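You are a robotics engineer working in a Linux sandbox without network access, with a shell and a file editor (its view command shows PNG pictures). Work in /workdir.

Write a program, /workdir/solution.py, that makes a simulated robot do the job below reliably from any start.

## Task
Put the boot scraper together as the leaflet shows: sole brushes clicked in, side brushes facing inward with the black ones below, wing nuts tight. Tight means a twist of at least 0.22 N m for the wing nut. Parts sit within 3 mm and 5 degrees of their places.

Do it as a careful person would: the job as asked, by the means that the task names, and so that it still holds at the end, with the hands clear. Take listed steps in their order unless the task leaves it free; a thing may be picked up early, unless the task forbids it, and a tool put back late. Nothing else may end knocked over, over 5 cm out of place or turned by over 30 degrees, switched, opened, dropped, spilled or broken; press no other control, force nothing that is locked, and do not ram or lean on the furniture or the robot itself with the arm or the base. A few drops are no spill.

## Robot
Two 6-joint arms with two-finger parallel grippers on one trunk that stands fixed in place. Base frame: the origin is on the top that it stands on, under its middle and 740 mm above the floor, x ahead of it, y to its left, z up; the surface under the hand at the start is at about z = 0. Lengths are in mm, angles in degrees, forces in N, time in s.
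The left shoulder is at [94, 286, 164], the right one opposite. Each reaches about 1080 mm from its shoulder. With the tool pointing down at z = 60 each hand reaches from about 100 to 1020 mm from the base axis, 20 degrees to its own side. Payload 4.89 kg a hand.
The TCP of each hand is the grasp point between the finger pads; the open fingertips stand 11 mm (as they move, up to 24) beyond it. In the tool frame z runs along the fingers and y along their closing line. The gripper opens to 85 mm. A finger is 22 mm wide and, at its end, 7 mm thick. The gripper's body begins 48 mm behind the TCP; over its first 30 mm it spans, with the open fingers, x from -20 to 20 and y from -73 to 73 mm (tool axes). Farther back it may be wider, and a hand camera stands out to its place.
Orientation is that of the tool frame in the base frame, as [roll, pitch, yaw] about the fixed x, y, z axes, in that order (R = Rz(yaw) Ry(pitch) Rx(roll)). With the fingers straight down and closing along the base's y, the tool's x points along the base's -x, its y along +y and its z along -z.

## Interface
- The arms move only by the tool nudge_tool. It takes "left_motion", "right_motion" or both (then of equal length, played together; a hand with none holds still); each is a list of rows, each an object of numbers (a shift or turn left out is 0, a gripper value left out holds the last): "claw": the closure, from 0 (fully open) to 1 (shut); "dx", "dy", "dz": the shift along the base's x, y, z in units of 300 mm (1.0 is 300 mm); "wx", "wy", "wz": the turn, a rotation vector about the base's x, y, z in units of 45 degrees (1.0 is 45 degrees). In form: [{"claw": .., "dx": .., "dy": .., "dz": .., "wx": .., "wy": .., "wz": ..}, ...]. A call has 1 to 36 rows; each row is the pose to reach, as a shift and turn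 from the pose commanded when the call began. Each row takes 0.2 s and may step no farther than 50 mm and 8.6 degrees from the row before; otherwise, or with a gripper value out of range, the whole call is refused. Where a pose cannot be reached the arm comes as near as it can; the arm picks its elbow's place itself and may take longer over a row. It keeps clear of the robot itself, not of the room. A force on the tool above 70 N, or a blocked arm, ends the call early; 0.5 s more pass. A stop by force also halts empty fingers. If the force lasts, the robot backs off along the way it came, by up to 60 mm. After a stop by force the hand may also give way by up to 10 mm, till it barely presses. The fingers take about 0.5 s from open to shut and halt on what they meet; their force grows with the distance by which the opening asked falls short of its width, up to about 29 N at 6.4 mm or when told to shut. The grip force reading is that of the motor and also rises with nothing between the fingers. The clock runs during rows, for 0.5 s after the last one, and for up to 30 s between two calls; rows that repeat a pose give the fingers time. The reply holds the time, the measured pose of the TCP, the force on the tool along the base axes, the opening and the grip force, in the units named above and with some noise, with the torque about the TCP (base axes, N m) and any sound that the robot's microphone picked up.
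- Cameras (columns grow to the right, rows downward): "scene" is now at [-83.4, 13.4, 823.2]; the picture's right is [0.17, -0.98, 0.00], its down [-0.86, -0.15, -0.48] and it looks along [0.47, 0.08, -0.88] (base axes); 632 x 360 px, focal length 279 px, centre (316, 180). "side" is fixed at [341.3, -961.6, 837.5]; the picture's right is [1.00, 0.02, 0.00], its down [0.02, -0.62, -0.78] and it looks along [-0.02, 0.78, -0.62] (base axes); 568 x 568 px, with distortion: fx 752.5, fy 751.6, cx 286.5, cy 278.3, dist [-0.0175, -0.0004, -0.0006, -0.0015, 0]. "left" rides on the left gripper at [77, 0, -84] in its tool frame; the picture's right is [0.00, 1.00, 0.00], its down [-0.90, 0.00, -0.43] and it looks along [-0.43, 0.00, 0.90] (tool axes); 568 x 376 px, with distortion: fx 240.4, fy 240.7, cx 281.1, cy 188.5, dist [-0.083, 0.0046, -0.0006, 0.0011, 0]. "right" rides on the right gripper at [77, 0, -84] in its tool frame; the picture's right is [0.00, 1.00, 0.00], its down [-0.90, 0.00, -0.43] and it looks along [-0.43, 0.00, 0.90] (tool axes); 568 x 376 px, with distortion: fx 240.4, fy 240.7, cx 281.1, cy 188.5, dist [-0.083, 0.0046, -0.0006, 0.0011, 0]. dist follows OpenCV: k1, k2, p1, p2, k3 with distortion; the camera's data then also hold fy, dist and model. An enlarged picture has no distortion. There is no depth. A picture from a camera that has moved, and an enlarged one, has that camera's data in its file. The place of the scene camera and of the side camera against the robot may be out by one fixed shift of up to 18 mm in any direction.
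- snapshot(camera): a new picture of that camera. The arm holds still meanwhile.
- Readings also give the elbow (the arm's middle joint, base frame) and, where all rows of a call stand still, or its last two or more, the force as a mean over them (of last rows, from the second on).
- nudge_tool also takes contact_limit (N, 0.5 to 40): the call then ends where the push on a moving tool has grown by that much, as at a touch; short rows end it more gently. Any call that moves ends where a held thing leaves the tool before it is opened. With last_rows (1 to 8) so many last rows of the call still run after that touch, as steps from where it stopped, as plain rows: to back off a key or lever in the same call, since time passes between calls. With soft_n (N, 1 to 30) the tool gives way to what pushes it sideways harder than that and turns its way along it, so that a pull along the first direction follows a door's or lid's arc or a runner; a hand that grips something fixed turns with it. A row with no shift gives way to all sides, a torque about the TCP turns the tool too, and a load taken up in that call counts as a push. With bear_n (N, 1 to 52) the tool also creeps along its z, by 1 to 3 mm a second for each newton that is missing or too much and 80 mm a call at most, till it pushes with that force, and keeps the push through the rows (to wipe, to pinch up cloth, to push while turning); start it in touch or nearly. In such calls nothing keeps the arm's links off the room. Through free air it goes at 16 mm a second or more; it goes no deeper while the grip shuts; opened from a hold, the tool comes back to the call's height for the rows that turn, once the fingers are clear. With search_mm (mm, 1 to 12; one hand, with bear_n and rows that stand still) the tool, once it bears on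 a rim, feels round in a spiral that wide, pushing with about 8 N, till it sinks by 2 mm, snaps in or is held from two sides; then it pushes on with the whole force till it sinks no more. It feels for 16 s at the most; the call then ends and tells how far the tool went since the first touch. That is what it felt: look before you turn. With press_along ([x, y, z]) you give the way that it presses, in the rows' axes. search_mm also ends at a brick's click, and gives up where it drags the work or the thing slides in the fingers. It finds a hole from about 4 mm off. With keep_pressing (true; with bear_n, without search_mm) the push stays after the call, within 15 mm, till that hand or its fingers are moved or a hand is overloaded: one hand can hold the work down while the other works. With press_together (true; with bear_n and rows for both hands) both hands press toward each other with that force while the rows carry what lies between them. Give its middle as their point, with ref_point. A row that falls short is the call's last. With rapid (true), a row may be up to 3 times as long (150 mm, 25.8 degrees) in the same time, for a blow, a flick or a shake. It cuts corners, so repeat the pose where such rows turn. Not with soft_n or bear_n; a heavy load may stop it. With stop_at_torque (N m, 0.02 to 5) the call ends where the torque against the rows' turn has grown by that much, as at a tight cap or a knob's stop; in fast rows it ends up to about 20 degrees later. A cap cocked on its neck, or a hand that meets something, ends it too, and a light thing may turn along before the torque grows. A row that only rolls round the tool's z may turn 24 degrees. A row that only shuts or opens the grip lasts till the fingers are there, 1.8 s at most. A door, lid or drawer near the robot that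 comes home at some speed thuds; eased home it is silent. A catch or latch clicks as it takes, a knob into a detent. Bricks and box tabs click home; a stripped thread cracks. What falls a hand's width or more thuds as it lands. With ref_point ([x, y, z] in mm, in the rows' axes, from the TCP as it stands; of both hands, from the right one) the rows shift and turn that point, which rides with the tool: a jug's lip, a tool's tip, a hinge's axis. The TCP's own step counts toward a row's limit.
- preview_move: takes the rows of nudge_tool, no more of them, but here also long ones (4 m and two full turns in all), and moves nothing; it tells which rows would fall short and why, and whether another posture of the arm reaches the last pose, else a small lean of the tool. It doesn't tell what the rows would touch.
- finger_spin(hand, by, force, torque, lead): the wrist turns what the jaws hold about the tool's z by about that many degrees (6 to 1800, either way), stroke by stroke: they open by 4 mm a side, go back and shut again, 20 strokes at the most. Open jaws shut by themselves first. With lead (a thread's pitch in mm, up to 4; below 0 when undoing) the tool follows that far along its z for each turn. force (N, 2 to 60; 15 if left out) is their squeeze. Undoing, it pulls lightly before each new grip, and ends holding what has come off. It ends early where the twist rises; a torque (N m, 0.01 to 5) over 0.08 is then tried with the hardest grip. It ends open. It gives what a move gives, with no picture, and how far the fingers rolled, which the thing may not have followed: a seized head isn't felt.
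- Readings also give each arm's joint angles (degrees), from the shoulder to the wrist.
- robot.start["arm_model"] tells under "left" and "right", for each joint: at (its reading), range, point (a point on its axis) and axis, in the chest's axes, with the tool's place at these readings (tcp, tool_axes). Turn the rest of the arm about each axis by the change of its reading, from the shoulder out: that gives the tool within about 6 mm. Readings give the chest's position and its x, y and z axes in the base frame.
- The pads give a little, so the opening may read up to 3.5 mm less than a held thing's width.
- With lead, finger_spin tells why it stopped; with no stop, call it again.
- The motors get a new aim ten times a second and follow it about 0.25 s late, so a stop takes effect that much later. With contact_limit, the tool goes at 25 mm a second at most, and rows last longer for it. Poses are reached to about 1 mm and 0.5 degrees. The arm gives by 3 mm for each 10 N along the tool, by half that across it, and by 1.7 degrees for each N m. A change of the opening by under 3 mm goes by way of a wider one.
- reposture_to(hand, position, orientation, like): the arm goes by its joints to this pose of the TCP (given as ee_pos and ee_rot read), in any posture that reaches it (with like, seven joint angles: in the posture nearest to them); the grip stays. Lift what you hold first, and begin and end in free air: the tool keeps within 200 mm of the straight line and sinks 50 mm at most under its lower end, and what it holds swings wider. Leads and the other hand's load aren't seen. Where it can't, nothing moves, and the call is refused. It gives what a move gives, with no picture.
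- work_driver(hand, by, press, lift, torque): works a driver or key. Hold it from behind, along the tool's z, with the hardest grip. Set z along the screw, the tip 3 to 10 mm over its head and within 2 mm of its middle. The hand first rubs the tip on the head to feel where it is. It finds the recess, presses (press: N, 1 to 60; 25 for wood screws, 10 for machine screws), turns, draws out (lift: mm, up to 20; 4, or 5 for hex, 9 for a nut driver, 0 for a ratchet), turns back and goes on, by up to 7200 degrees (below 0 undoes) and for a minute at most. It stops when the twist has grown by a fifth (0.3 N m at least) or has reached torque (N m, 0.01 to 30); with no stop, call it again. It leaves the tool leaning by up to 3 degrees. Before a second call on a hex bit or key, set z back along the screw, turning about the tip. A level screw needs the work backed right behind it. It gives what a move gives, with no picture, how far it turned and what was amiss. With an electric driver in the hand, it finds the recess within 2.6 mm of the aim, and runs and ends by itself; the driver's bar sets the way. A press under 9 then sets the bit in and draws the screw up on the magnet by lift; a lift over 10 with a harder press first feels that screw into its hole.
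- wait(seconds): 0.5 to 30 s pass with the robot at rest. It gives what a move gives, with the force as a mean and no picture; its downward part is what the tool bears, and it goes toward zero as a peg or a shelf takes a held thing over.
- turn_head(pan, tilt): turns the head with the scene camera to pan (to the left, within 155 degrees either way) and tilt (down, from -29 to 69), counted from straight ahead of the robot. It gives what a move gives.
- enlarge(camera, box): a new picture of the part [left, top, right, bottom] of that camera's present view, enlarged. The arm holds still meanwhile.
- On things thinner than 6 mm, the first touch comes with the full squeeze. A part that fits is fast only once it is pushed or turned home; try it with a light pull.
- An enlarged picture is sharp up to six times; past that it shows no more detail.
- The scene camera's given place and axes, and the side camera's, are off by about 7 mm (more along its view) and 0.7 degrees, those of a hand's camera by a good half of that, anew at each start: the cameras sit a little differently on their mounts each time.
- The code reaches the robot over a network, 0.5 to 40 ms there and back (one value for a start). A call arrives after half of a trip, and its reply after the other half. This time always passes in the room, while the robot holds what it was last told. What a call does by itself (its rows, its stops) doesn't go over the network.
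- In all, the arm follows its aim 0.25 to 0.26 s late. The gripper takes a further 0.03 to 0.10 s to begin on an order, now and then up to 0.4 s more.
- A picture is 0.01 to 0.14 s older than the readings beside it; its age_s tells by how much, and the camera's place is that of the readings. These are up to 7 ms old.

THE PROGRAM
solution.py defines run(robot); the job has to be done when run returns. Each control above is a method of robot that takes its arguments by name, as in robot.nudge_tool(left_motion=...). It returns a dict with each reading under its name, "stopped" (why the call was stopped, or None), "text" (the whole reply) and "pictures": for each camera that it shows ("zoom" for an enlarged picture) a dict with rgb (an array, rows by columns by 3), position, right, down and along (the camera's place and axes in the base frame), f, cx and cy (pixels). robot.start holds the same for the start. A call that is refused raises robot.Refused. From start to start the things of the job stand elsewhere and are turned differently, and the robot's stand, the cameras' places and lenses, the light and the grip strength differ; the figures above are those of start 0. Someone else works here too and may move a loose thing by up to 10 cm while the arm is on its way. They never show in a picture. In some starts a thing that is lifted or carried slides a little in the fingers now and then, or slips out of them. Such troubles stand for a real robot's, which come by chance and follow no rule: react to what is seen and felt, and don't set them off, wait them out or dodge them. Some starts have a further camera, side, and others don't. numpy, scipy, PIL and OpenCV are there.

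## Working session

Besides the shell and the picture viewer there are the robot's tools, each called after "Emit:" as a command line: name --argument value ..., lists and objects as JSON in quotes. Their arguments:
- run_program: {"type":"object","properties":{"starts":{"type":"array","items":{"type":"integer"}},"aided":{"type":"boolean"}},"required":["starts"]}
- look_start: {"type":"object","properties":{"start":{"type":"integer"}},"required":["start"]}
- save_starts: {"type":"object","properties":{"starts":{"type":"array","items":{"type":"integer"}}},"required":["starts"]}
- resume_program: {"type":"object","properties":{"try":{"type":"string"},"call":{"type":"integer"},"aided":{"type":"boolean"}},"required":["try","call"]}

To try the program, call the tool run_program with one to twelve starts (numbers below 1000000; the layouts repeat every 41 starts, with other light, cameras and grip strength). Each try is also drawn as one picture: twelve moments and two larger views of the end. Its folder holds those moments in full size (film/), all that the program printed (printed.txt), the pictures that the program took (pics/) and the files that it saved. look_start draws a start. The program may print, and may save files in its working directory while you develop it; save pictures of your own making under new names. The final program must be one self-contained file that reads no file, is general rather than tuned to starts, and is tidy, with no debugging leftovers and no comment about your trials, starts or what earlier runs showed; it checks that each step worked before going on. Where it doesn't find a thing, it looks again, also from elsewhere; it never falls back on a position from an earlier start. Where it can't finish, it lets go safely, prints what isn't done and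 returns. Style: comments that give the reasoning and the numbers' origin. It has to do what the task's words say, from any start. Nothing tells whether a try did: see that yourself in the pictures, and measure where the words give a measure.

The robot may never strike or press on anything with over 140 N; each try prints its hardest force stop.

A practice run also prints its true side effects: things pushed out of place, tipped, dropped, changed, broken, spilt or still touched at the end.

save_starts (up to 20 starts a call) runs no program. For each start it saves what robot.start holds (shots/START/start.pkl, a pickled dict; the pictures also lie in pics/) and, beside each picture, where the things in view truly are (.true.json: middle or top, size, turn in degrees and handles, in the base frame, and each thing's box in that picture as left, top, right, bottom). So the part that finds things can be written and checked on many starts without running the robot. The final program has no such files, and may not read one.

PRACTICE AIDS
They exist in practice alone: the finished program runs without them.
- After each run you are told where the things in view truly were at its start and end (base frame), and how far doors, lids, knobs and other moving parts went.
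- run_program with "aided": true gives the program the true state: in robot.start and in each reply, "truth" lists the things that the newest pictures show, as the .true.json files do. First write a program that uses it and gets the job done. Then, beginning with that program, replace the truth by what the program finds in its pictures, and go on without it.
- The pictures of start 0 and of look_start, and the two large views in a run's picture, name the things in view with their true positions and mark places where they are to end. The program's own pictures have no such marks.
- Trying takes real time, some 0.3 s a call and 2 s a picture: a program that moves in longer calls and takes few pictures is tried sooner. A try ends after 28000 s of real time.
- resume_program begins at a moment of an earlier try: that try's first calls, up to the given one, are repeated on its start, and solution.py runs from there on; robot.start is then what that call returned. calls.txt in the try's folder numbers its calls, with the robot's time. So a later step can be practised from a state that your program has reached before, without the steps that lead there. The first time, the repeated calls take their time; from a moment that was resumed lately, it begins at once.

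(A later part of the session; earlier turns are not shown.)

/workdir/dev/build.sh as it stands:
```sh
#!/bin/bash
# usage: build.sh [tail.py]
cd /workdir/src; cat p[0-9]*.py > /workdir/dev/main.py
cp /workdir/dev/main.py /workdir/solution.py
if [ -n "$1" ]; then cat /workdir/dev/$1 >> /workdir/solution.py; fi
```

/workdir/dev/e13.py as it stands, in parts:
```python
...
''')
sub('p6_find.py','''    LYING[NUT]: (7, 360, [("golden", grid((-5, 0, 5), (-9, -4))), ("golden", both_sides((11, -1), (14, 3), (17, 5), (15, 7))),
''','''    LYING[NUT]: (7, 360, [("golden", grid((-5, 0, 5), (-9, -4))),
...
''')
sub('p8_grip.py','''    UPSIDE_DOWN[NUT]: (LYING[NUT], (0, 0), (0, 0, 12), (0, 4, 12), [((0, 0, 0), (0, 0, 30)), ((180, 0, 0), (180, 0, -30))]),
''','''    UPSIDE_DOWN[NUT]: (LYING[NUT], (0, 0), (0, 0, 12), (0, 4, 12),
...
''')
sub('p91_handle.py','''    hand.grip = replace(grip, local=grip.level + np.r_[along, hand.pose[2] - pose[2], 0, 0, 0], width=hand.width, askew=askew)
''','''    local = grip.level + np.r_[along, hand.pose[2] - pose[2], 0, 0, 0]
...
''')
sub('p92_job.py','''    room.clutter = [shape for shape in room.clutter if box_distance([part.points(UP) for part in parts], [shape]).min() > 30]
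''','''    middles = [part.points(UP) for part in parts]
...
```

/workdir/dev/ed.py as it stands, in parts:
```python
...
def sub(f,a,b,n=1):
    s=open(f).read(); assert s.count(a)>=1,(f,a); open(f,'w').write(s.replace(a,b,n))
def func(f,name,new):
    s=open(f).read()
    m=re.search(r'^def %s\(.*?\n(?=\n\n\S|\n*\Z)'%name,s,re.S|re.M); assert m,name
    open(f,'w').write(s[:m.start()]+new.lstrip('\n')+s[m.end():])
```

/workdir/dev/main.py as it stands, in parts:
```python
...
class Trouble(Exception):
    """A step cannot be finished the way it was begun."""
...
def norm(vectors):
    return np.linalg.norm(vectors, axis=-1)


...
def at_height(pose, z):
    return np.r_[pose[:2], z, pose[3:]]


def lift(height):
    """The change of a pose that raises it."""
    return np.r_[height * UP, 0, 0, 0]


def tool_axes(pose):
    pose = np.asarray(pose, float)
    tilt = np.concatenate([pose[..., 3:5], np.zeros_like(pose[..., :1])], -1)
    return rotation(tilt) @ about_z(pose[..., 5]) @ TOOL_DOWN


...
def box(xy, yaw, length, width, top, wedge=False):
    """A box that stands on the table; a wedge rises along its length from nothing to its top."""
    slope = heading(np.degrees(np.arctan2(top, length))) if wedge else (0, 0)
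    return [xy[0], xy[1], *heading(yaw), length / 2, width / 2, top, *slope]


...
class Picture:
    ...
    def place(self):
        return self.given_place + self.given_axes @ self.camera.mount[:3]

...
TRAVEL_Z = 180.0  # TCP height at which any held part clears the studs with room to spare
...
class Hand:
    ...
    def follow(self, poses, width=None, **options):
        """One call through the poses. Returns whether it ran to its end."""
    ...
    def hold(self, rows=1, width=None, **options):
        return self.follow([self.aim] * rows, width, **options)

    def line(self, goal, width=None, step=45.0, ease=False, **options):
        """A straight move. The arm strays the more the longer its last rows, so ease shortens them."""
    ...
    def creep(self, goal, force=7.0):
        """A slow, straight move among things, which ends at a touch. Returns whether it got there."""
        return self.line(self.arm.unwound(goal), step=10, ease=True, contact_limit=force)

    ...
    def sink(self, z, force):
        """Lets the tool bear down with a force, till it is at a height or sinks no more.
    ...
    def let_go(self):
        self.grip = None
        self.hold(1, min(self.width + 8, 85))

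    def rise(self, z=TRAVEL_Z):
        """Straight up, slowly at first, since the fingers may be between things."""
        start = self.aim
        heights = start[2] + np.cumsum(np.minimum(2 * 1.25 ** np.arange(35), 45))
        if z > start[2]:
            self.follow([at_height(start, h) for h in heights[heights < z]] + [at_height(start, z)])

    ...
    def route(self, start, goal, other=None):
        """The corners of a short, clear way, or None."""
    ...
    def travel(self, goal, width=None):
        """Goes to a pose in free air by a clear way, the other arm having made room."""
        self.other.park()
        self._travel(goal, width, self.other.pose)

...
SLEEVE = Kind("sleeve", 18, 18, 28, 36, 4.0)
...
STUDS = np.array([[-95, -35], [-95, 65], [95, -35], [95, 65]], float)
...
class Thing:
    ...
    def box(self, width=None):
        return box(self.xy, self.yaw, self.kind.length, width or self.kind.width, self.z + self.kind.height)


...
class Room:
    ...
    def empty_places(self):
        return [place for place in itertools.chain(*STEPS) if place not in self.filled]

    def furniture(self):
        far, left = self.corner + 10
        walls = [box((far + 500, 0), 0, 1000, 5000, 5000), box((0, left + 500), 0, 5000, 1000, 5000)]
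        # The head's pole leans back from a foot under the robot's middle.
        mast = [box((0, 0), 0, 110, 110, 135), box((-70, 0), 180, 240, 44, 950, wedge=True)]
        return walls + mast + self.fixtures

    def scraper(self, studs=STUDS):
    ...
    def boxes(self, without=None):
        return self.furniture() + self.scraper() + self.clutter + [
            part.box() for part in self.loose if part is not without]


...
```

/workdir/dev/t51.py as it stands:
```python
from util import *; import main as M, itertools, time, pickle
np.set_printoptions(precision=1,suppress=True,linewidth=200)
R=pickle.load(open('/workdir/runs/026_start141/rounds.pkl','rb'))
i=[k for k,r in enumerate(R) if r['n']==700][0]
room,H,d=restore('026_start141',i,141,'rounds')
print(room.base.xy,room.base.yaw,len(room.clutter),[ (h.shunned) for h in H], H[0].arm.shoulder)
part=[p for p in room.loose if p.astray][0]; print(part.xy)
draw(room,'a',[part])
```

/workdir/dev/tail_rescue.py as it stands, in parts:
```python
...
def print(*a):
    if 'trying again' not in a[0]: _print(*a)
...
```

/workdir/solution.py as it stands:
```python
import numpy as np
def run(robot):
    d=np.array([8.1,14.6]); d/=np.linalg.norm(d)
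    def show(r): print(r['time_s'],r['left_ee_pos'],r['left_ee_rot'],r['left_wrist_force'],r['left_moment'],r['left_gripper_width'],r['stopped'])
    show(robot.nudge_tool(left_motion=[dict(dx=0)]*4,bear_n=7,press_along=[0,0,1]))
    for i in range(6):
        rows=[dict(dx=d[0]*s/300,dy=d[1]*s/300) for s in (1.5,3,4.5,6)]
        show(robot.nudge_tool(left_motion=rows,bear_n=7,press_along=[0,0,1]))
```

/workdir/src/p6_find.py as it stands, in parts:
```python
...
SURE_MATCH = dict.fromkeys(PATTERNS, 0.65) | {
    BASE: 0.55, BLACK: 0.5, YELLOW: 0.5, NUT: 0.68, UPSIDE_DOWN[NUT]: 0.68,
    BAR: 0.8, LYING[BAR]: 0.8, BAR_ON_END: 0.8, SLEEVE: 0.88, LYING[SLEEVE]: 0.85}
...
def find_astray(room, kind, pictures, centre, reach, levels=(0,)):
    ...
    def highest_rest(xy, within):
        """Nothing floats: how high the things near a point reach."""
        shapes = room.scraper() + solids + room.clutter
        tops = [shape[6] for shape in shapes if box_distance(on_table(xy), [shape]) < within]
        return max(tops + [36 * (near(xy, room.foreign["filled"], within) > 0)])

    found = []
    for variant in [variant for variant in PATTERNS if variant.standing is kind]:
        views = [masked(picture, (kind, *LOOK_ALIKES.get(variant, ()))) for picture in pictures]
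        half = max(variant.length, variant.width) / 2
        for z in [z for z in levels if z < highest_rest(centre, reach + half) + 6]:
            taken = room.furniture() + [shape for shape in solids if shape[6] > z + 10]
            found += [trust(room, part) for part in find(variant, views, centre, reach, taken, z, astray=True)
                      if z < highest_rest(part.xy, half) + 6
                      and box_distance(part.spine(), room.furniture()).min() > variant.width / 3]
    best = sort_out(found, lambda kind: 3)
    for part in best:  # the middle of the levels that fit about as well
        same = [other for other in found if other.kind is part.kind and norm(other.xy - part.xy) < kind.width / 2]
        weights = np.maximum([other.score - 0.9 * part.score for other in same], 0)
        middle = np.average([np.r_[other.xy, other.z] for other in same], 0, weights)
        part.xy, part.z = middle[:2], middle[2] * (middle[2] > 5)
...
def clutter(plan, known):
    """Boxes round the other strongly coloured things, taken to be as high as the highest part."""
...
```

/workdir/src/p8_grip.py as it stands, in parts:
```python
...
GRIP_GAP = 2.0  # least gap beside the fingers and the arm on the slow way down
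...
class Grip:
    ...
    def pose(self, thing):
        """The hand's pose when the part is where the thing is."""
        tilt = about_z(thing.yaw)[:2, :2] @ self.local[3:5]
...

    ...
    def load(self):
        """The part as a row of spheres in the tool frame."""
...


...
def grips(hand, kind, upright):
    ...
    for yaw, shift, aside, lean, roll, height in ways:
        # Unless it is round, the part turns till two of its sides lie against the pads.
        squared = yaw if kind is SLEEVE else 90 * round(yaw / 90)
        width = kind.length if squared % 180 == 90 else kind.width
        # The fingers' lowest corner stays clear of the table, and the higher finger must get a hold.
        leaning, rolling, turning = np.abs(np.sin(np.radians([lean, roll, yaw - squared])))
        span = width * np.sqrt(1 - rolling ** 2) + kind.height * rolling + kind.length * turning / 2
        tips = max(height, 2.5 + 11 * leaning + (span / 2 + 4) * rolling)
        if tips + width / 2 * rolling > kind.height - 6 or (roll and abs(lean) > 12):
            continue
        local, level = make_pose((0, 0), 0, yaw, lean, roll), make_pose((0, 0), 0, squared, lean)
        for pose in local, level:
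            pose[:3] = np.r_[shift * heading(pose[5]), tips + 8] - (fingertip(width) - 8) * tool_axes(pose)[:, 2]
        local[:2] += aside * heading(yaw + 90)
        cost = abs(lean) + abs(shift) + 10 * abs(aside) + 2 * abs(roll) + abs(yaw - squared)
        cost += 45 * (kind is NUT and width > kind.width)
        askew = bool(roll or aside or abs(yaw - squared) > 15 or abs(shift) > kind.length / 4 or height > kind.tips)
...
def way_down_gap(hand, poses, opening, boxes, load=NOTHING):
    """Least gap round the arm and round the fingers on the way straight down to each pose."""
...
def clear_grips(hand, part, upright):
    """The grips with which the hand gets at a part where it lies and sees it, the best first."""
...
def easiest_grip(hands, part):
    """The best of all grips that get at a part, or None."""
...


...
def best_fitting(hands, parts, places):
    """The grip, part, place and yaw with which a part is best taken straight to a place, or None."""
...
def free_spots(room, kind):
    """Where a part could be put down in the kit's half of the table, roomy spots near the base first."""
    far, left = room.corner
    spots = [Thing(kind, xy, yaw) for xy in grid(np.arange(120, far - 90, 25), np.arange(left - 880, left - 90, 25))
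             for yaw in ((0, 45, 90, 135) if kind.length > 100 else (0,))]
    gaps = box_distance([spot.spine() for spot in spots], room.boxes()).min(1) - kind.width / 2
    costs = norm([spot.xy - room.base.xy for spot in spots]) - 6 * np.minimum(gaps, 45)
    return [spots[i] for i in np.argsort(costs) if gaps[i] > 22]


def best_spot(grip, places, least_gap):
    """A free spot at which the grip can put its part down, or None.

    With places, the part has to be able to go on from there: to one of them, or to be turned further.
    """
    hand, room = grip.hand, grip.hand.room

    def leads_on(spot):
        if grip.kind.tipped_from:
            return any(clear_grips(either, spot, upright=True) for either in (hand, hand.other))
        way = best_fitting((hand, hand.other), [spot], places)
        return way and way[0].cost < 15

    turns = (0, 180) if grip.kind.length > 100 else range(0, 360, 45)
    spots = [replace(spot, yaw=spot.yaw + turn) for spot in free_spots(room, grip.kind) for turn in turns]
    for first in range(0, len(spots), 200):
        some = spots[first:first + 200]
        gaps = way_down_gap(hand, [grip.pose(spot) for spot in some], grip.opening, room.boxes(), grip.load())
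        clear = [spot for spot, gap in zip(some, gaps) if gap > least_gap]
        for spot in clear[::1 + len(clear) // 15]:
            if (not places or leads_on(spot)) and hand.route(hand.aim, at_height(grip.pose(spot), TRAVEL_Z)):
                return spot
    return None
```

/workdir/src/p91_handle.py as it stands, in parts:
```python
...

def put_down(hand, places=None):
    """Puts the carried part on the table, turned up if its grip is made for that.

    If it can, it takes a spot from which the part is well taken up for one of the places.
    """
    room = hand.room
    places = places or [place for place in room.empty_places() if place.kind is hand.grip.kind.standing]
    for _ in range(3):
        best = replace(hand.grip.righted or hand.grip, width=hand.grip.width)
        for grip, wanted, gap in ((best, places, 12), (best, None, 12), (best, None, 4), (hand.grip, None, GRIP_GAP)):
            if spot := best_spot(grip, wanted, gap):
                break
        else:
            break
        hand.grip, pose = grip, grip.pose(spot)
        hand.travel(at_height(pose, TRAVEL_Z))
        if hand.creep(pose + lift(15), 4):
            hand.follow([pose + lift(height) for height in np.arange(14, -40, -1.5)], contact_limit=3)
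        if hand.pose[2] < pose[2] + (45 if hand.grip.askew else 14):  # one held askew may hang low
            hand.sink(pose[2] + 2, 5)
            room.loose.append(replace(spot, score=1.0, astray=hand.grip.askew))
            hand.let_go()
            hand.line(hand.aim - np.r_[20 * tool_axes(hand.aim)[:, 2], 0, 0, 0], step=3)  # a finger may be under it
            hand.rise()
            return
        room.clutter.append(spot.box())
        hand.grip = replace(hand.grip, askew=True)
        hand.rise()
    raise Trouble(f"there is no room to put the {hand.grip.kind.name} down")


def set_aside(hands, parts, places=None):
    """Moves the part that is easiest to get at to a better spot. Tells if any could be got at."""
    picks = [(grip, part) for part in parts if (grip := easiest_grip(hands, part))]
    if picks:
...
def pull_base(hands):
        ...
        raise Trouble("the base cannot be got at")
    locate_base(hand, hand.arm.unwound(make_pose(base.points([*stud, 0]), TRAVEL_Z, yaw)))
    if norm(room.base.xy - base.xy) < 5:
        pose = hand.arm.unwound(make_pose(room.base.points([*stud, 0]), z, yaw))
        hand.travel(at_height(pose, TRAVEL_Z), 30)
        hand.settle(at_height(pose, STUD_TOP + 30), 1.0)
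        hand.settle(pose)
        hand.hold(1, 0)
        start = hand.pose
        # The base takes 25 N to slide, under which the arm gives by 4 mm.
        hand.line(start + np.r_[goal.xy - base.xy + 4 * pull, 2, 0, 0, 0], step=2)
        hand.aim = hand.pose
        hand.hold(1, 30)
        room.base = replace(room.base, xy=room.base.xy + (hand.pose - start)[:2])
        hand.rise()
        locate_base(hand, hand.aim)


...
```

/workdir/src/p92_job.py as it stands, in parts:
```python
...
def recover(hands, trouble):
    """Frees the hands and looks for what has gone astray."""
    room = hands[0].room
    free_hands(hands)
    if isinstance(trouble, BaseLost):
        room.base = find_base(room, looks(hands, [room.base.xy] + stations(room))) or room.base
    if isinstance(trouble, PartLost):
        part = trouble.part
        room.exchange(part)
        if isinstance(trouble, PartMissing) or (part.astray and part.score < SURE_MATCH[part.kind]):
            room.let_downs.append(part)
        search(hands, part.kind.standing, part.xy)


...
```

```bash
cd /workdir; cp -r src src_026; cat > dev/e14.py <<'E'
from ed import *
sub('p91_handle.py','''        start = hand.pose
        # The base takes 25 N to slide, under which the arm gives by 4 mm.
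        hand.line(start + np.r_[goal.xy - base.xy + 4 * pull, 2, 0, 0, 0], step=2)
''','''        # The base takes 20 N to slide, under which the arm gives by 5 mm and sags. Left to that,
        # it would press the base's feet down till they stick; 7 N upward is far from tipping it.
        hand.hold(4, bear_n=7, press_along=[0, 0, 1])
        start = hand.pose
        hand.line(start + np.r_[goal.xy - base.xy + 5 * pull, 0, 0, 0, 0], step=1.5, bear_n=7, press_along=[0, 0, 1])
''')
func('p91_handle.py','put_down','''
def put_down(hand, places=None):
    """Puts the carried part on the table, turned up if its grip is made for that.

    If it can, it takes a spot from which the part is well taken up for one of the places.
    """
    room, clutter_before = hand.room, list(hand.room.clutter)
    places = places or [place for place in room.empty_places() if place.kind is hand.grip.kind.standing]
    # How early it may touch: one held askew may hang low, and surely does if it touches early at two spots.
    for hang in (45 if hand.grip.askew else 14, 14 + hand.grip.kind.length * 0.6, 14 + hand.grip.kind.length):
        plain, best = hand.grip, replace(hand.grip.righted or hand.grip, width=hand.grip.width)
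        for grip, wanted, gap in ((best, places, 12), (best, places, 4), (best, None, 4), (plain, None, GRIP_GAP)):
            if spot := best_spot(grip, wanted, gap):
                break
        else:
            break
        hand.grip, pose = grip, grip.pose(spot)
        hand.travel(at_height(pose, TRAVEL_Z))
        if hand.creep(pose + lift(15), 4):
            hand.follow([pose + lift(height) for height in np.arange(14, -40, -1.5)], contact_limit=3)
        if hand.pose[2] < pose[2] + hang:
            if hand.pose[2] > pose[2] + 14:
                room.clutter = clutter_before
            hand.sink(pose[2] + 2, 5)
            room.loose.append(replace(spot, score=1.0, astray=hand.grip.askew))
            hand.let_go()
            hand.line(hand.aim - np.r_[20 * tool_axes(hand.aim)[:, 2], 0, 0, 0], step=3)  # a finger may be under it
            hand.rise()
            return
        room.clutter.append(spot.box())
        hand.grip = replace(hand.grip, askew=True)
        hand.rise()
    raise Trouble(f"there is no room to put the {hand.grip.kind.name} down")
''')
sub('p8_grip.py','if tips + width / 2 * rolling > kind.height - 6 or','if tips - 8 * leaning + width / 2 * rolling > kind.height - 6 or')
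sub('p8_grip.py','''    """Where a part could be put down in the kit's half of the table, roomy spots near the base first."""''','''    """Where a part could be put down in the kit's half of the table.

    First come roomy spots near the base, but not so near the robot that the part might roll under it.
    """''')
sub('p8_grip.py','''    costs = norm([spot.xy - room.base.xy for spot in spots]) - 6 * np.minimum(gaps, 45)
''','''    costs = [norm(spot.xy - room.base.xy) + 3 * max(190 - spot.xy[0], 0) for spot in spots] - 6 * np.minimum(gaps, 45)
''')
sub('p8_grip.py','''    With places, the part has to be able to go on from there: to one of them, or to be turned further.
    """''','''    With places, the part has to be able to go on from there: to one of them, or to be turned further.
    Without, it must at least be got at again.
    """''')
sub('p8_grip.py','''    hand, room = grip.hand, grip.hand.room

    def leads_on(spot):
        if grip.kind.tipped_from:
            return any(clear_grips(either, spot, upright=True) for either in (hand, hand.other))
        way = best_fitting((hand, hand.other), [spot], places)
        return way and way[0].cost < 15
''','''    hand, room = grip.hand, grip.hand.room

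    def leads_on(spot):
        if not places:
            easiest = easiest_grip((hand, hand.other), spot)
            return easiest and easiest.cost < 40
        if grip.kind.tipped_from:
            return any(clear_grips(either, spot, upright=True) for either in (hand, hand.other))
        way = best_fitting((hand, hand.other), [spot], places)
        return way and way[0].cost < 15
''')
sub('p8_grip.py','if (not places or leads_on(spot)) and hand.route','if leads_on(spot) and hand.route')
sub('p6_find.py','''        shapes = room.scraper() + solids + room.clutter
''','''        shapes = room.scraper(() if kind is SLEEVE else STUDS) + solids + room.clutter  # a sleeve would slide down
''')
sub('p6_find.py','''            taken = room.furniture() + [shape for shape in solids if shape[6] > z + 10]
''','''            lean = 10 if kind.length > 100 else 3  # a long part may have one end on something
            taken = room.furniture() + [shape for shape in solids if shape[6] > z + lean]
''')
sub('p92_job.py','''        if isinstance(trouble, PartMissing) or (part.astray and part.score < SURE_MATCH[part.kind]):
''','''        if isinstance(trouble, PartMissing) or (room.fumbles >= 2 and part.score < SURE_MATCH[part.kind]):
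''')
E
cd dev; python3 e14.py; ./build.sh; python3 lint.py; cat >> t51.py <<'E'
t=time.time(); g=M.easiest_grip(H,part); print(g and (g.hand.side,g.local,g.cost),time.time()-t)
for h in H: print([(g.cost,g.local) for g in M.clear_grips(h,part,False)[:3]])
E
python3 t51.py; python3 t38.py 026_start136 520 790
```

```text
unused top ['run']
Trouble unused [] []
BaseLost unused [] []
PartLost unused [] []
PartMissing unused [] []
Linkage unused [] []
Camera unused [] []
Picture unused [] []
Plan unused [] []
Hand unused [] []
Kind unused [] []
Thing unused [] []
Place unused [] []
Room unused [] []
Outline unused [] []
Sighting unused [] []
Grip unused [] []
undefined []
lines 2252 long []
[310.4 420. ] 263.8519766430617 15 [[], []] [ 60.  419.9 164. ]
[154.1 311.1]
('left', array([-10.6,   0. ,  28.2,  -0. , -48. , 180. ]), 48) 1.0269904136657715
[(48, array([-10.6,   0. ,  28.2,  -0. , -48. , 180. ])), (51, array([-23.4,   0. ,  28.5,  -0. , -36. ,   0. ])), (51, array([-23.4,   0. ,  28.5,  -0. , -36. , 180. ]))]
[]
528 [221.8 142.5 120. ] ['*L.sleeve (328 161 z13 y164) 0.71', '*sleeve (226 34 z12 y0) 0.39', '*sleeve (241 27 z18 y0) 0.39'] | T [([334, 161, 21], 90)] 4.6s
536 [325.2 158.9  45. ] ['*sleeve (334 160 z12 y0) 0.63'] | T [([334, 161, 21], 90), ([358, 167, 27], 0)] 1.9s
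552 [331.  159.5 120. ] ['*L.sleeve (331 160 z13 y118) 0.69', '*L.sleeve (225 102 z60 y0) 0.34', '*sleeve (222 125 z12 y0) 0.32'] | T [([336, 161, 21], 90), ([358, 167, 27], 0)] 4.5s
560 [285.2  75.6 170. ] ['*L.sleeve (329 158 z14 y3) 0.68', '*sleeve (219 79 z48 y0) 0.41', '*sleeve (220 106 z48 y0) 0.39'] | T [([336, 161, 21], 90), ([344, -23, 27], 0), ([244, -16, 27], 0), ([358, 167, 27], 0)] 7.0s
578 [385.5 166.6  45. ] ['*sleeve (336 160 z12 y0) 0.56', '*sleeve (349 163 z36 y0) 0.43'] | T [([336, 161, 21], 90), ([358, 167, 27], 0)] 1.7s
596 [360.7 164.8 120. ] ['*L.sleeve (331 160 z14 y102) 0.70'] | T [([336, 161, 21], 90), ([358, 167, 27], 0)] 3.7s
604 [285.2  75.6 170. ] ['*L.sleeve (331 158 z14 y76) 0.70', '*sleeve (229 27 z12 y0) 0.38', '*sleeve (210 24 z44 y0) 0.33'] | T [([336, 161, 21], 90), ([344, -23, 27], 0), ([244, -16, 27], 0), ([358, 167, 27], 0)] 6.6s
622 [372.4 -40.8  45. ] [] | T [([344, -23, 27], 0)] 1.3s
630 [372.4 -40.8 120. ] ['*sleeve (253 -22 z22 y0) 0.40', '*sleeve (360 -152 z8 y0) 0.40', '*sleeve (334 -152 z10 y0) 0.39'] | T [([344, -23, 27], 0)] 3.9s
638 [285.2  75.6 170. ] ['*L.sleeve (331 157 z14 y51) 0.68', '*sleeve (219 79 z48 y0) 0.41', '*sleeve (220 113 z48 y0) 0.40'] | T [([336, 161, 21], 90), ([344, -23, 27], 0), ([244, -16, 27], 0), ([358, 167, 27], 0)] 6.9s
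672 [540.  282.8  45. ] [] | T [] 0.4s
683 [540.  282.8 120. ] [] | T [] 2.4s
691 [285.2  75.6 170. ] ['*L.sleeve (330 159 z13 y76) 0.74', '*sleeve (215 43 z42 y0) 0.34', '*sleeve (245 -26 z14 y0) 0.33'] | T [([336, 161, 21], 90), ([344, -23, 27], 0), ([244, -16, 27], 0), ([358, 167, 27], 0)] 6.9s
726 [539.3 206.6  45. ] [] | T [] 0.4s
736 [539.3 206.6 120. ] [] | T [] 0.6s
744 [285.2  75.6 170. ] ['*L.sleeve (330 159 z13 y126) 0.75', '*sleeve (203 16 z41 y0) 0.47', '*sleeve (244 -24 z16 y0) 0.36'] | T [([336, 161, 21], 90), ([344, -23, 27], 0), ([244, -16, 27], 0), ([358, 167, 27], 0)] 6.8s
763 [386.7 177.9  45. ] ['*L.sleeve (338 164 z13 y160) 0.45'] | T [([336, 161, 21], 90), ([358, 167, 27], 0)] 1.4s
771 [386.7 177.9 120. ] ['*L.sleeve (330 159 z12 y115) 0.71', '*sleeve (357 162 z42 y0) 0.44'] | T [([336, 161, 21], 90), ([358, 167, 27], 0)] 3.8s
779 [285.2  75.6 170. ] ['*L.sleeve (332 157 z15 y51) 0.68', '*sleeve (219 79 z48 y0) 0.42', '*sleeve (220 106 z48 y0) 0.40'] | T [([336, 161, 21], 90), ([344, -23, 27], 0), ([244, -16, 27], 0), ([358, 167, 27], 0)] 6.6s
```

```bash
cd /workdir; cat > dev/e15.py <<'E'
from ed import *
func('p8_grip.py','best_spot','''
def clear_spots(grip, least_gap):
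    """A choice of the free spots at which the grip can put its part down, the best first."""
    hand, room = grip.hand, grip.hand.room
    turns = (0, 180) if grip.kind.length > 100 else range(0, 360, 45)
    spots = [replace(spot, yaw=spot.yaw + turn) for spot in free_spots(room, grip.kind) for turn in turns]
    for first in range(0, len(spots), 200):
        some = spots[first:first + 200]
        gaps = way_down_gap(hand, [grip.pose(spot) for spot in some], grip.opening, room.boxes(), grip.load())
        clear = [spot for spot, gap in zip(some, gaps) if gap > least_gap]
        yield from clear[::1 + len(clear) // 15]


def best_spot(held, places):
    """The grip with which a carried part is put down, turned up if it is made for that, and the spot; or None."""
    hands = hand, _ = held.hand, held.hand.other
    turned = replace(held.righted or held, width=held.width)

    def leads_on(spot):
        """Whether the part is well taken up from there for one of the places, or to be turned further."""
        if spot.kind.tipped_from:
            return any(clear_grips(either, spot, upright=True) for either in hands)
        way = best_fitting(hands, [spot], places)
        return way and way[0].cost < 15

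    def at_hand(spot):
        grip = easiest_grip(hands, spot)
        return grip and grip.cost < 40

    for grip, gap, suits in ((turned, 12, leads_on), (turned, 4, leads_on), (turned, 4, at_hand),
                             (held, 4, at_hand), (held, GRIP_GAP, bool)):
        for spot in clear_spots(grip, gap):
            if suits(spot) and hand.route(hand.aim, at_height(grip.pose(spot), TRAVEL_Z)):
                return grip, spot
    return None
''')
sub('p91_handle.py','''        plain, best = hand.grip, replace(hand.grip.righted or hand.grip, width=hand.grip.width)
        for grip, wanted, gap in ((best, places, 12), (best, places, 4), (best, None, 4), (plain, None, GRIP_GAP)):
            if spot := best_spot(grip, wanted, gap):
                break
        else:
            break
        hand.grip, pose = grip, grip.pose(spot)
''','''        way = best_spot(hand.grip, places)
        if way is None:
            break
        hand.grip, spot = way
        pose = hand.grip.pose(spot)
''')
sub('p91_handle.py','''    """Puts the carried part on the table, turned up if its grip is made for that.

    If it can, it takes a spot from which the part is well taken up for one of the places.
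    """''','''    """Puts the carried part on the table, if it can at a spot from which it gets to one of the places."""''')
E
cd dev; python3 e15.py; ./build.sh; python3 lint.py | tail -2; grep -n "best_spot" *.py ../src/*.py | grep -v "^main\|^e[0-9]\|solution_"; cat t11.py
```

```text
undefined []
lines 2254 long []
t11.py:25:            spot=M.best_spot(M.replace(g,local=g.level),places,12)
t11b.py:25:            spot=M.best_spot(M.replace(g,local=g.level),places)
t18.py:12:spot=M.best_spot(g,H,M.STEPS[0]); goal=M.at_height(g.pose(spot),180); print(spot.xy,goal,L.room_left(goal),L.route(L.aim,goal))
t24.py:26:                    if g.righted: t0=time.time(); s=M.best_spot(g.righted,None); print('      spot',s and (s.xy,s.yaw),'%.1fs'%(time.time()-t0))
t25.py:21:        g=G[0]; spot=M.best_spot(g.righted or M.replace(g,local=g.level),None)
t40.py:8:        room.exchange(flat); h=g.hand; h.grip=g.righted; sp=M.best_spot(g.righted,None); print(sp and (sp.xy,sp.yaw),sp and h.route(M.at_height(g.pose(flat),180),M.at_height(g.righted.pose(sp),180)) is not None,end=' | ')
t40.py:11:            room.exchange(sp); h=g.hand; h.grip=g.righted; s2=M.best_spot(g.righted,None); print(s2 and (s2.xy,s2.yaw),s2 and h.route(M.at_height(g.pose(sp),180),M.at_height(g.righted.pose(s2),180)) is not None,end='')
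../src/p8_grip.py:247:def best_spot(held, places):
../src/p91_handle.py:60:        way = best_spot(hand.grip, places)
from util import *
import main as M,time,sys
np.set_printoptions(precision=0,suppress=True,linewidth=170)
for s in map(int,sys.argv[1:]) if sys.argv[1:] else range(20):
    room,H=world(s); t0=time.time(); out=[]
    if M.out_of_reach(H,room.base,4):
        for d in (20,32,45,70,100):
            ok=[st for st in M.STUDS if not M.out_of_reach(H,M.replace(room.base,xy=room.base.points([*(d*st/M.norm(st)),0])[:2]),8)]
            if ok: break
        out.append('DRAG %d %s'%(d,ok)); st=ok[0]; room.base=M.replace(room.base,xy=room.base.points([*(d*st/M.norm(st)),0])[:2])
        out.append('way:%s'%[p.kind.name for p in room.loose if M.box_distance(p.spine()*[1,1,0],room.scraper()).min()<p.kind.width/2+6])
        room.loose=[p for p in room.loose if M.box_distance(p.spine()*[1,1,0],room.scraper()).min()>=p.kind.width/2+6]
    for step in M.STEPS:
        k=step[0].kind
        for n in range(12):
            parts=[p for p in room.loose if p.kind is k]; places=[p for p in step if p not in room.filled]
            if not parts or not places: break
            w=M.best_fitting(H,parts,places)
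            if w:
                if w[0].cost>30: out.append('(%s %.0f)'%(k.name,w[0].cost))
                room.filled.append(w[2]); room.loose=[p for p in room.loose if p is not w[1]]; continue
            G=sorted([(g,p) for p in parts for h in H for g in M.clear_grips(h,p,False)[:1]],key=lambda a:a[0].cost)
            if not G: out.append('[%s %s NO GRIP]'%(k.name,[p.xy for p in parts])); break
            g,p=G[0]; room.loose=[q for q in room.loose if q is not p]
            spot=M.best_spot(M.replace(g,local=g.level),places,12)
            out.append('[%s %s %s%.0f %s->%s]'%(k.name.split()[0],p.xy,g.hand.side[0],g.cost,g.local[3:],spot and spot.xy))
            if spot: room.loose.append(spot)
    print(s,'%.0fs'%(time.time()-t0),' '.join(out),flush=True)
```

```bash
cd /workdir/dev; sed -i 's/spot=M.best_spot(M.replace(g,local=g.level),places,12)/w=M.best_spot(M.replace(g,local=g.level),places); spot=w and w[1]/' t11.py; (python3 t11.py 0 1 2 3 4 5 6 7 8 9 > o1.txt & python3 t11.py 10 11 12 13 14 15 16 17 18 19 > o2.txt; wait); cat o1.txt o2.txt | cut -c1-400
```

```text
0 15s (sleeve 59) [yellow [521. 453.] l12 [ -0. -12.   0.]->[270. -71.]] [wing [441. 511.] l24 [ -0. -24.   0.]->[320. 304.]]
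1 21s DRAG 45 [array([95., 65.])] way:['yellow side brush'] [sole [144. 613.] l12 [ -0. -12.   0.]->[545. -19.]] [sleeve [346. 667.] l0 [0. 0. 0.]->[470. 231.]]
2 53s [sole [248. 438.] r15 [0. 0. 0.]->[245. 356.]] [sleeve [615. 374.] l12 [ -0. -12.   0.]->[470.  81.]] [sleeve [ 581. -172.] l12 [  3. -12.  15.]->[470.  81.]] [sleeve [611. 451.] l24 [ 17. -17.  45.]->[470.  81.]] (black side brush 56) (yellow side brush 38) (wing nut 35) [wing [341. 487.] r24 [  0.  24. 180.]->[295. 256.]]
3 28s DRAG 32 [array([-95.,  65.])] way:['black side brush'] (sole brush 47) [scraper [463. 461.] l0 [0. 0. 0.]->[195. 106.]] (sleeve 33) [wing [634. 100.] l17 [  0.  12. 180.]->[320. 581.]] [wing [123. 612.] l51 [-9. 35. 15.]->[320. 206.]]
4 31s [sole [412. 683.] l34 [15.  0.  0.]->[195.   6.]] [sleeve [202. 569.] l12 [ -0. -12.   0.]->[470. 281.]] [sleeve [612. 530.] l19 [-12.   3.  75.]->[470. 281.]] (wing nut 42) [wing [560.  27.] l20 [ -0. -12.   0.]->[320. 456.]]
5 26s (sole brush 44) [sole [208. 559.] l24 [ -0. -24.   0.]->[195. 156.]] [sleeve [221. 694.] l19 [ -0. -12.   0.]->[195. 206.]] [black [349. 454.] l58 [15.  0.  0.]->[195. 181.]] (yellow side brush 36) [wing [570. 658.] l12 [ -0. -12.   0.]->[320. 106.]]
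6 17s [sole [ 238. -279.] r16 [8. 0. 0.]->[470.   6.]] [sole [390. 433.] r24 [ 0. 24.  0.]->[470.   6.]]
7 39s DRAG 45 [array([ 95., -35.])] way:[] (sole brush 43) [sole [ 249. -290.] r47 [15.  0.  0.]->[445. -69.]] (scraper bar 47) [sleeve [ 667. -200.] l12 [-12.   0. 270.]->[445. -19.]] (wing nut 40) (wing nut 54) [wing [584. 397.] l28 [ -3. -12. 165.]->[245. -94.]] [wing [395. 489.] r31 [ -0. -24.   0.]->[245. -94.]]
8 26s [sole [ 220. -283.] l22 [ -0. -12.   0.]->[445. 281.]] [sole [407. 505.] l103 [30.  0.  0.]->[445. 281.]] [sleeve [451. 423.] r12 [-10.   6. 240.]->[470. 181.]] (wing nut 48) [wing [538. 457.] r66 [ 18. -31.  30.]->[320. -69.]]
9 24s [sole [549. 467.] l24 [  0.  24. 180.]->[470. 404.]] [sole [ 298. -235.] l55 [0. 0. 0.]->[470. 404.]] (yellow side brush 53) [yellow [280. 457.] l12 [ -0. -12.   0.]->[220. -71.]] [wing [396. 492.] l19 [ -0. -12.   0.]->[420. 129.]]
10 17s [sole [320. 465.] r43 [-8. 12.  0.]->[145.  77.]] (sleeve 42) [wing [462. -52.] l34 [ -0. -24.   0.]->[320. -98.]]
11 24s [sole [265. 503.] l30 [-15.   0. 180.]->[ 470. -196.]] (sleeve 48) [sleeve [571. 384.] l40 [ 0.  0. 45.]->[420. 129.]] [black [222. 313.] r36 [ -0. -12.   0.]->[ 270. -171.]] [wing [507. 514.] l24 [ -0. -24.   0.]->[245. 304.]]
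12 33s DRAG 20 [array([95., 65.])] way:[] [sleeve [607. 527.] l25 [ 21. -12.  60.]->[470. 256.]] (black side brush 52) [yellow [276. 101.] l59 [15.  0.  0.]->[320. 456.]] [wing [253. 696.] l35 [  0.  12. 180.]->[320.  81.]] [wing [615.   8.] l46 [ 0. 24.  0.]->[320.  81.]]
13 18s (sole brush 43) [sleeve [484. 458.] l24 [  6. -23.  15.]->[445.  77.]] (yellow side brush 48) (wing nut 37) [wing [377. 487.] r66 [-18. -31. 150.]->[445. -23.]]
14 12s DRAG 32 [array([ 95., -35.])] way:[] [sole [265. 467.] r18 [ -0. -12. 180.]->[ 195. -194.]] (wing nut 33) (wing nut 47)
15 15s (sole brush 47) (black side brush 51) [yellow [282. -37.] l40 [15.  0.  0.]->[270. -67.]] (wing nut 34) [wing [484. 488.] l12 [ -0. -12.   0.]->[420.  58.]]
16 18s [sole [251. 553.] l16 [ -8.   0. 180.]->[ 195. -144.]] [sleeve [367. 604.] l24 [ 17. -17.  45.]->[445. 306.]] [yellow [298. 431.] l12 [ 0. 12.  0.]->[295. 356.]] (wing nut 34)
17 53s [sole [611. 413.] l28 [ 8. 12.  0.]->[ 395. -219.]] (scraper bar 47) [sleeve [275. 449.] r12 [ -0. -12.   0.]->[470.  81.]] [sleeve [ 559. -171.] l12 [ -0. -12.   0.]->[470.  81.]] [wing [370. 465.] r19 [ -0. -12.   0.]->[345. -94.]] [wing [ 221. -320.] l57 [12. -0. 90.]->[370. -94.]]
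18 14s DRAG 45 [array([-95.,  65.])] way:[] (scraper bar 47) [black [209. 599.] l12 [ -0. -12.   0.]->[295. 631.]] [wing [325. 800.] l24 [ -0. -24.   0.]->[345. 606.]]
19 24s [sole [ 216. -276.] l24 [ -0. -24.   0.]->[145.   6.]] [sole [475. 438.] r36 [ 0. 36.  0.]->[145.   6.]] [sleeve [235. 445.] r12 [ -0. -12.   0.]->[445.  81.]] (yellow side brush 34) (wing nut 41)
```

```bash
cd /workdir/dev; ./build.sh tail_log.py; cp -r ../src ../src_029
```

```text
(no output)
```

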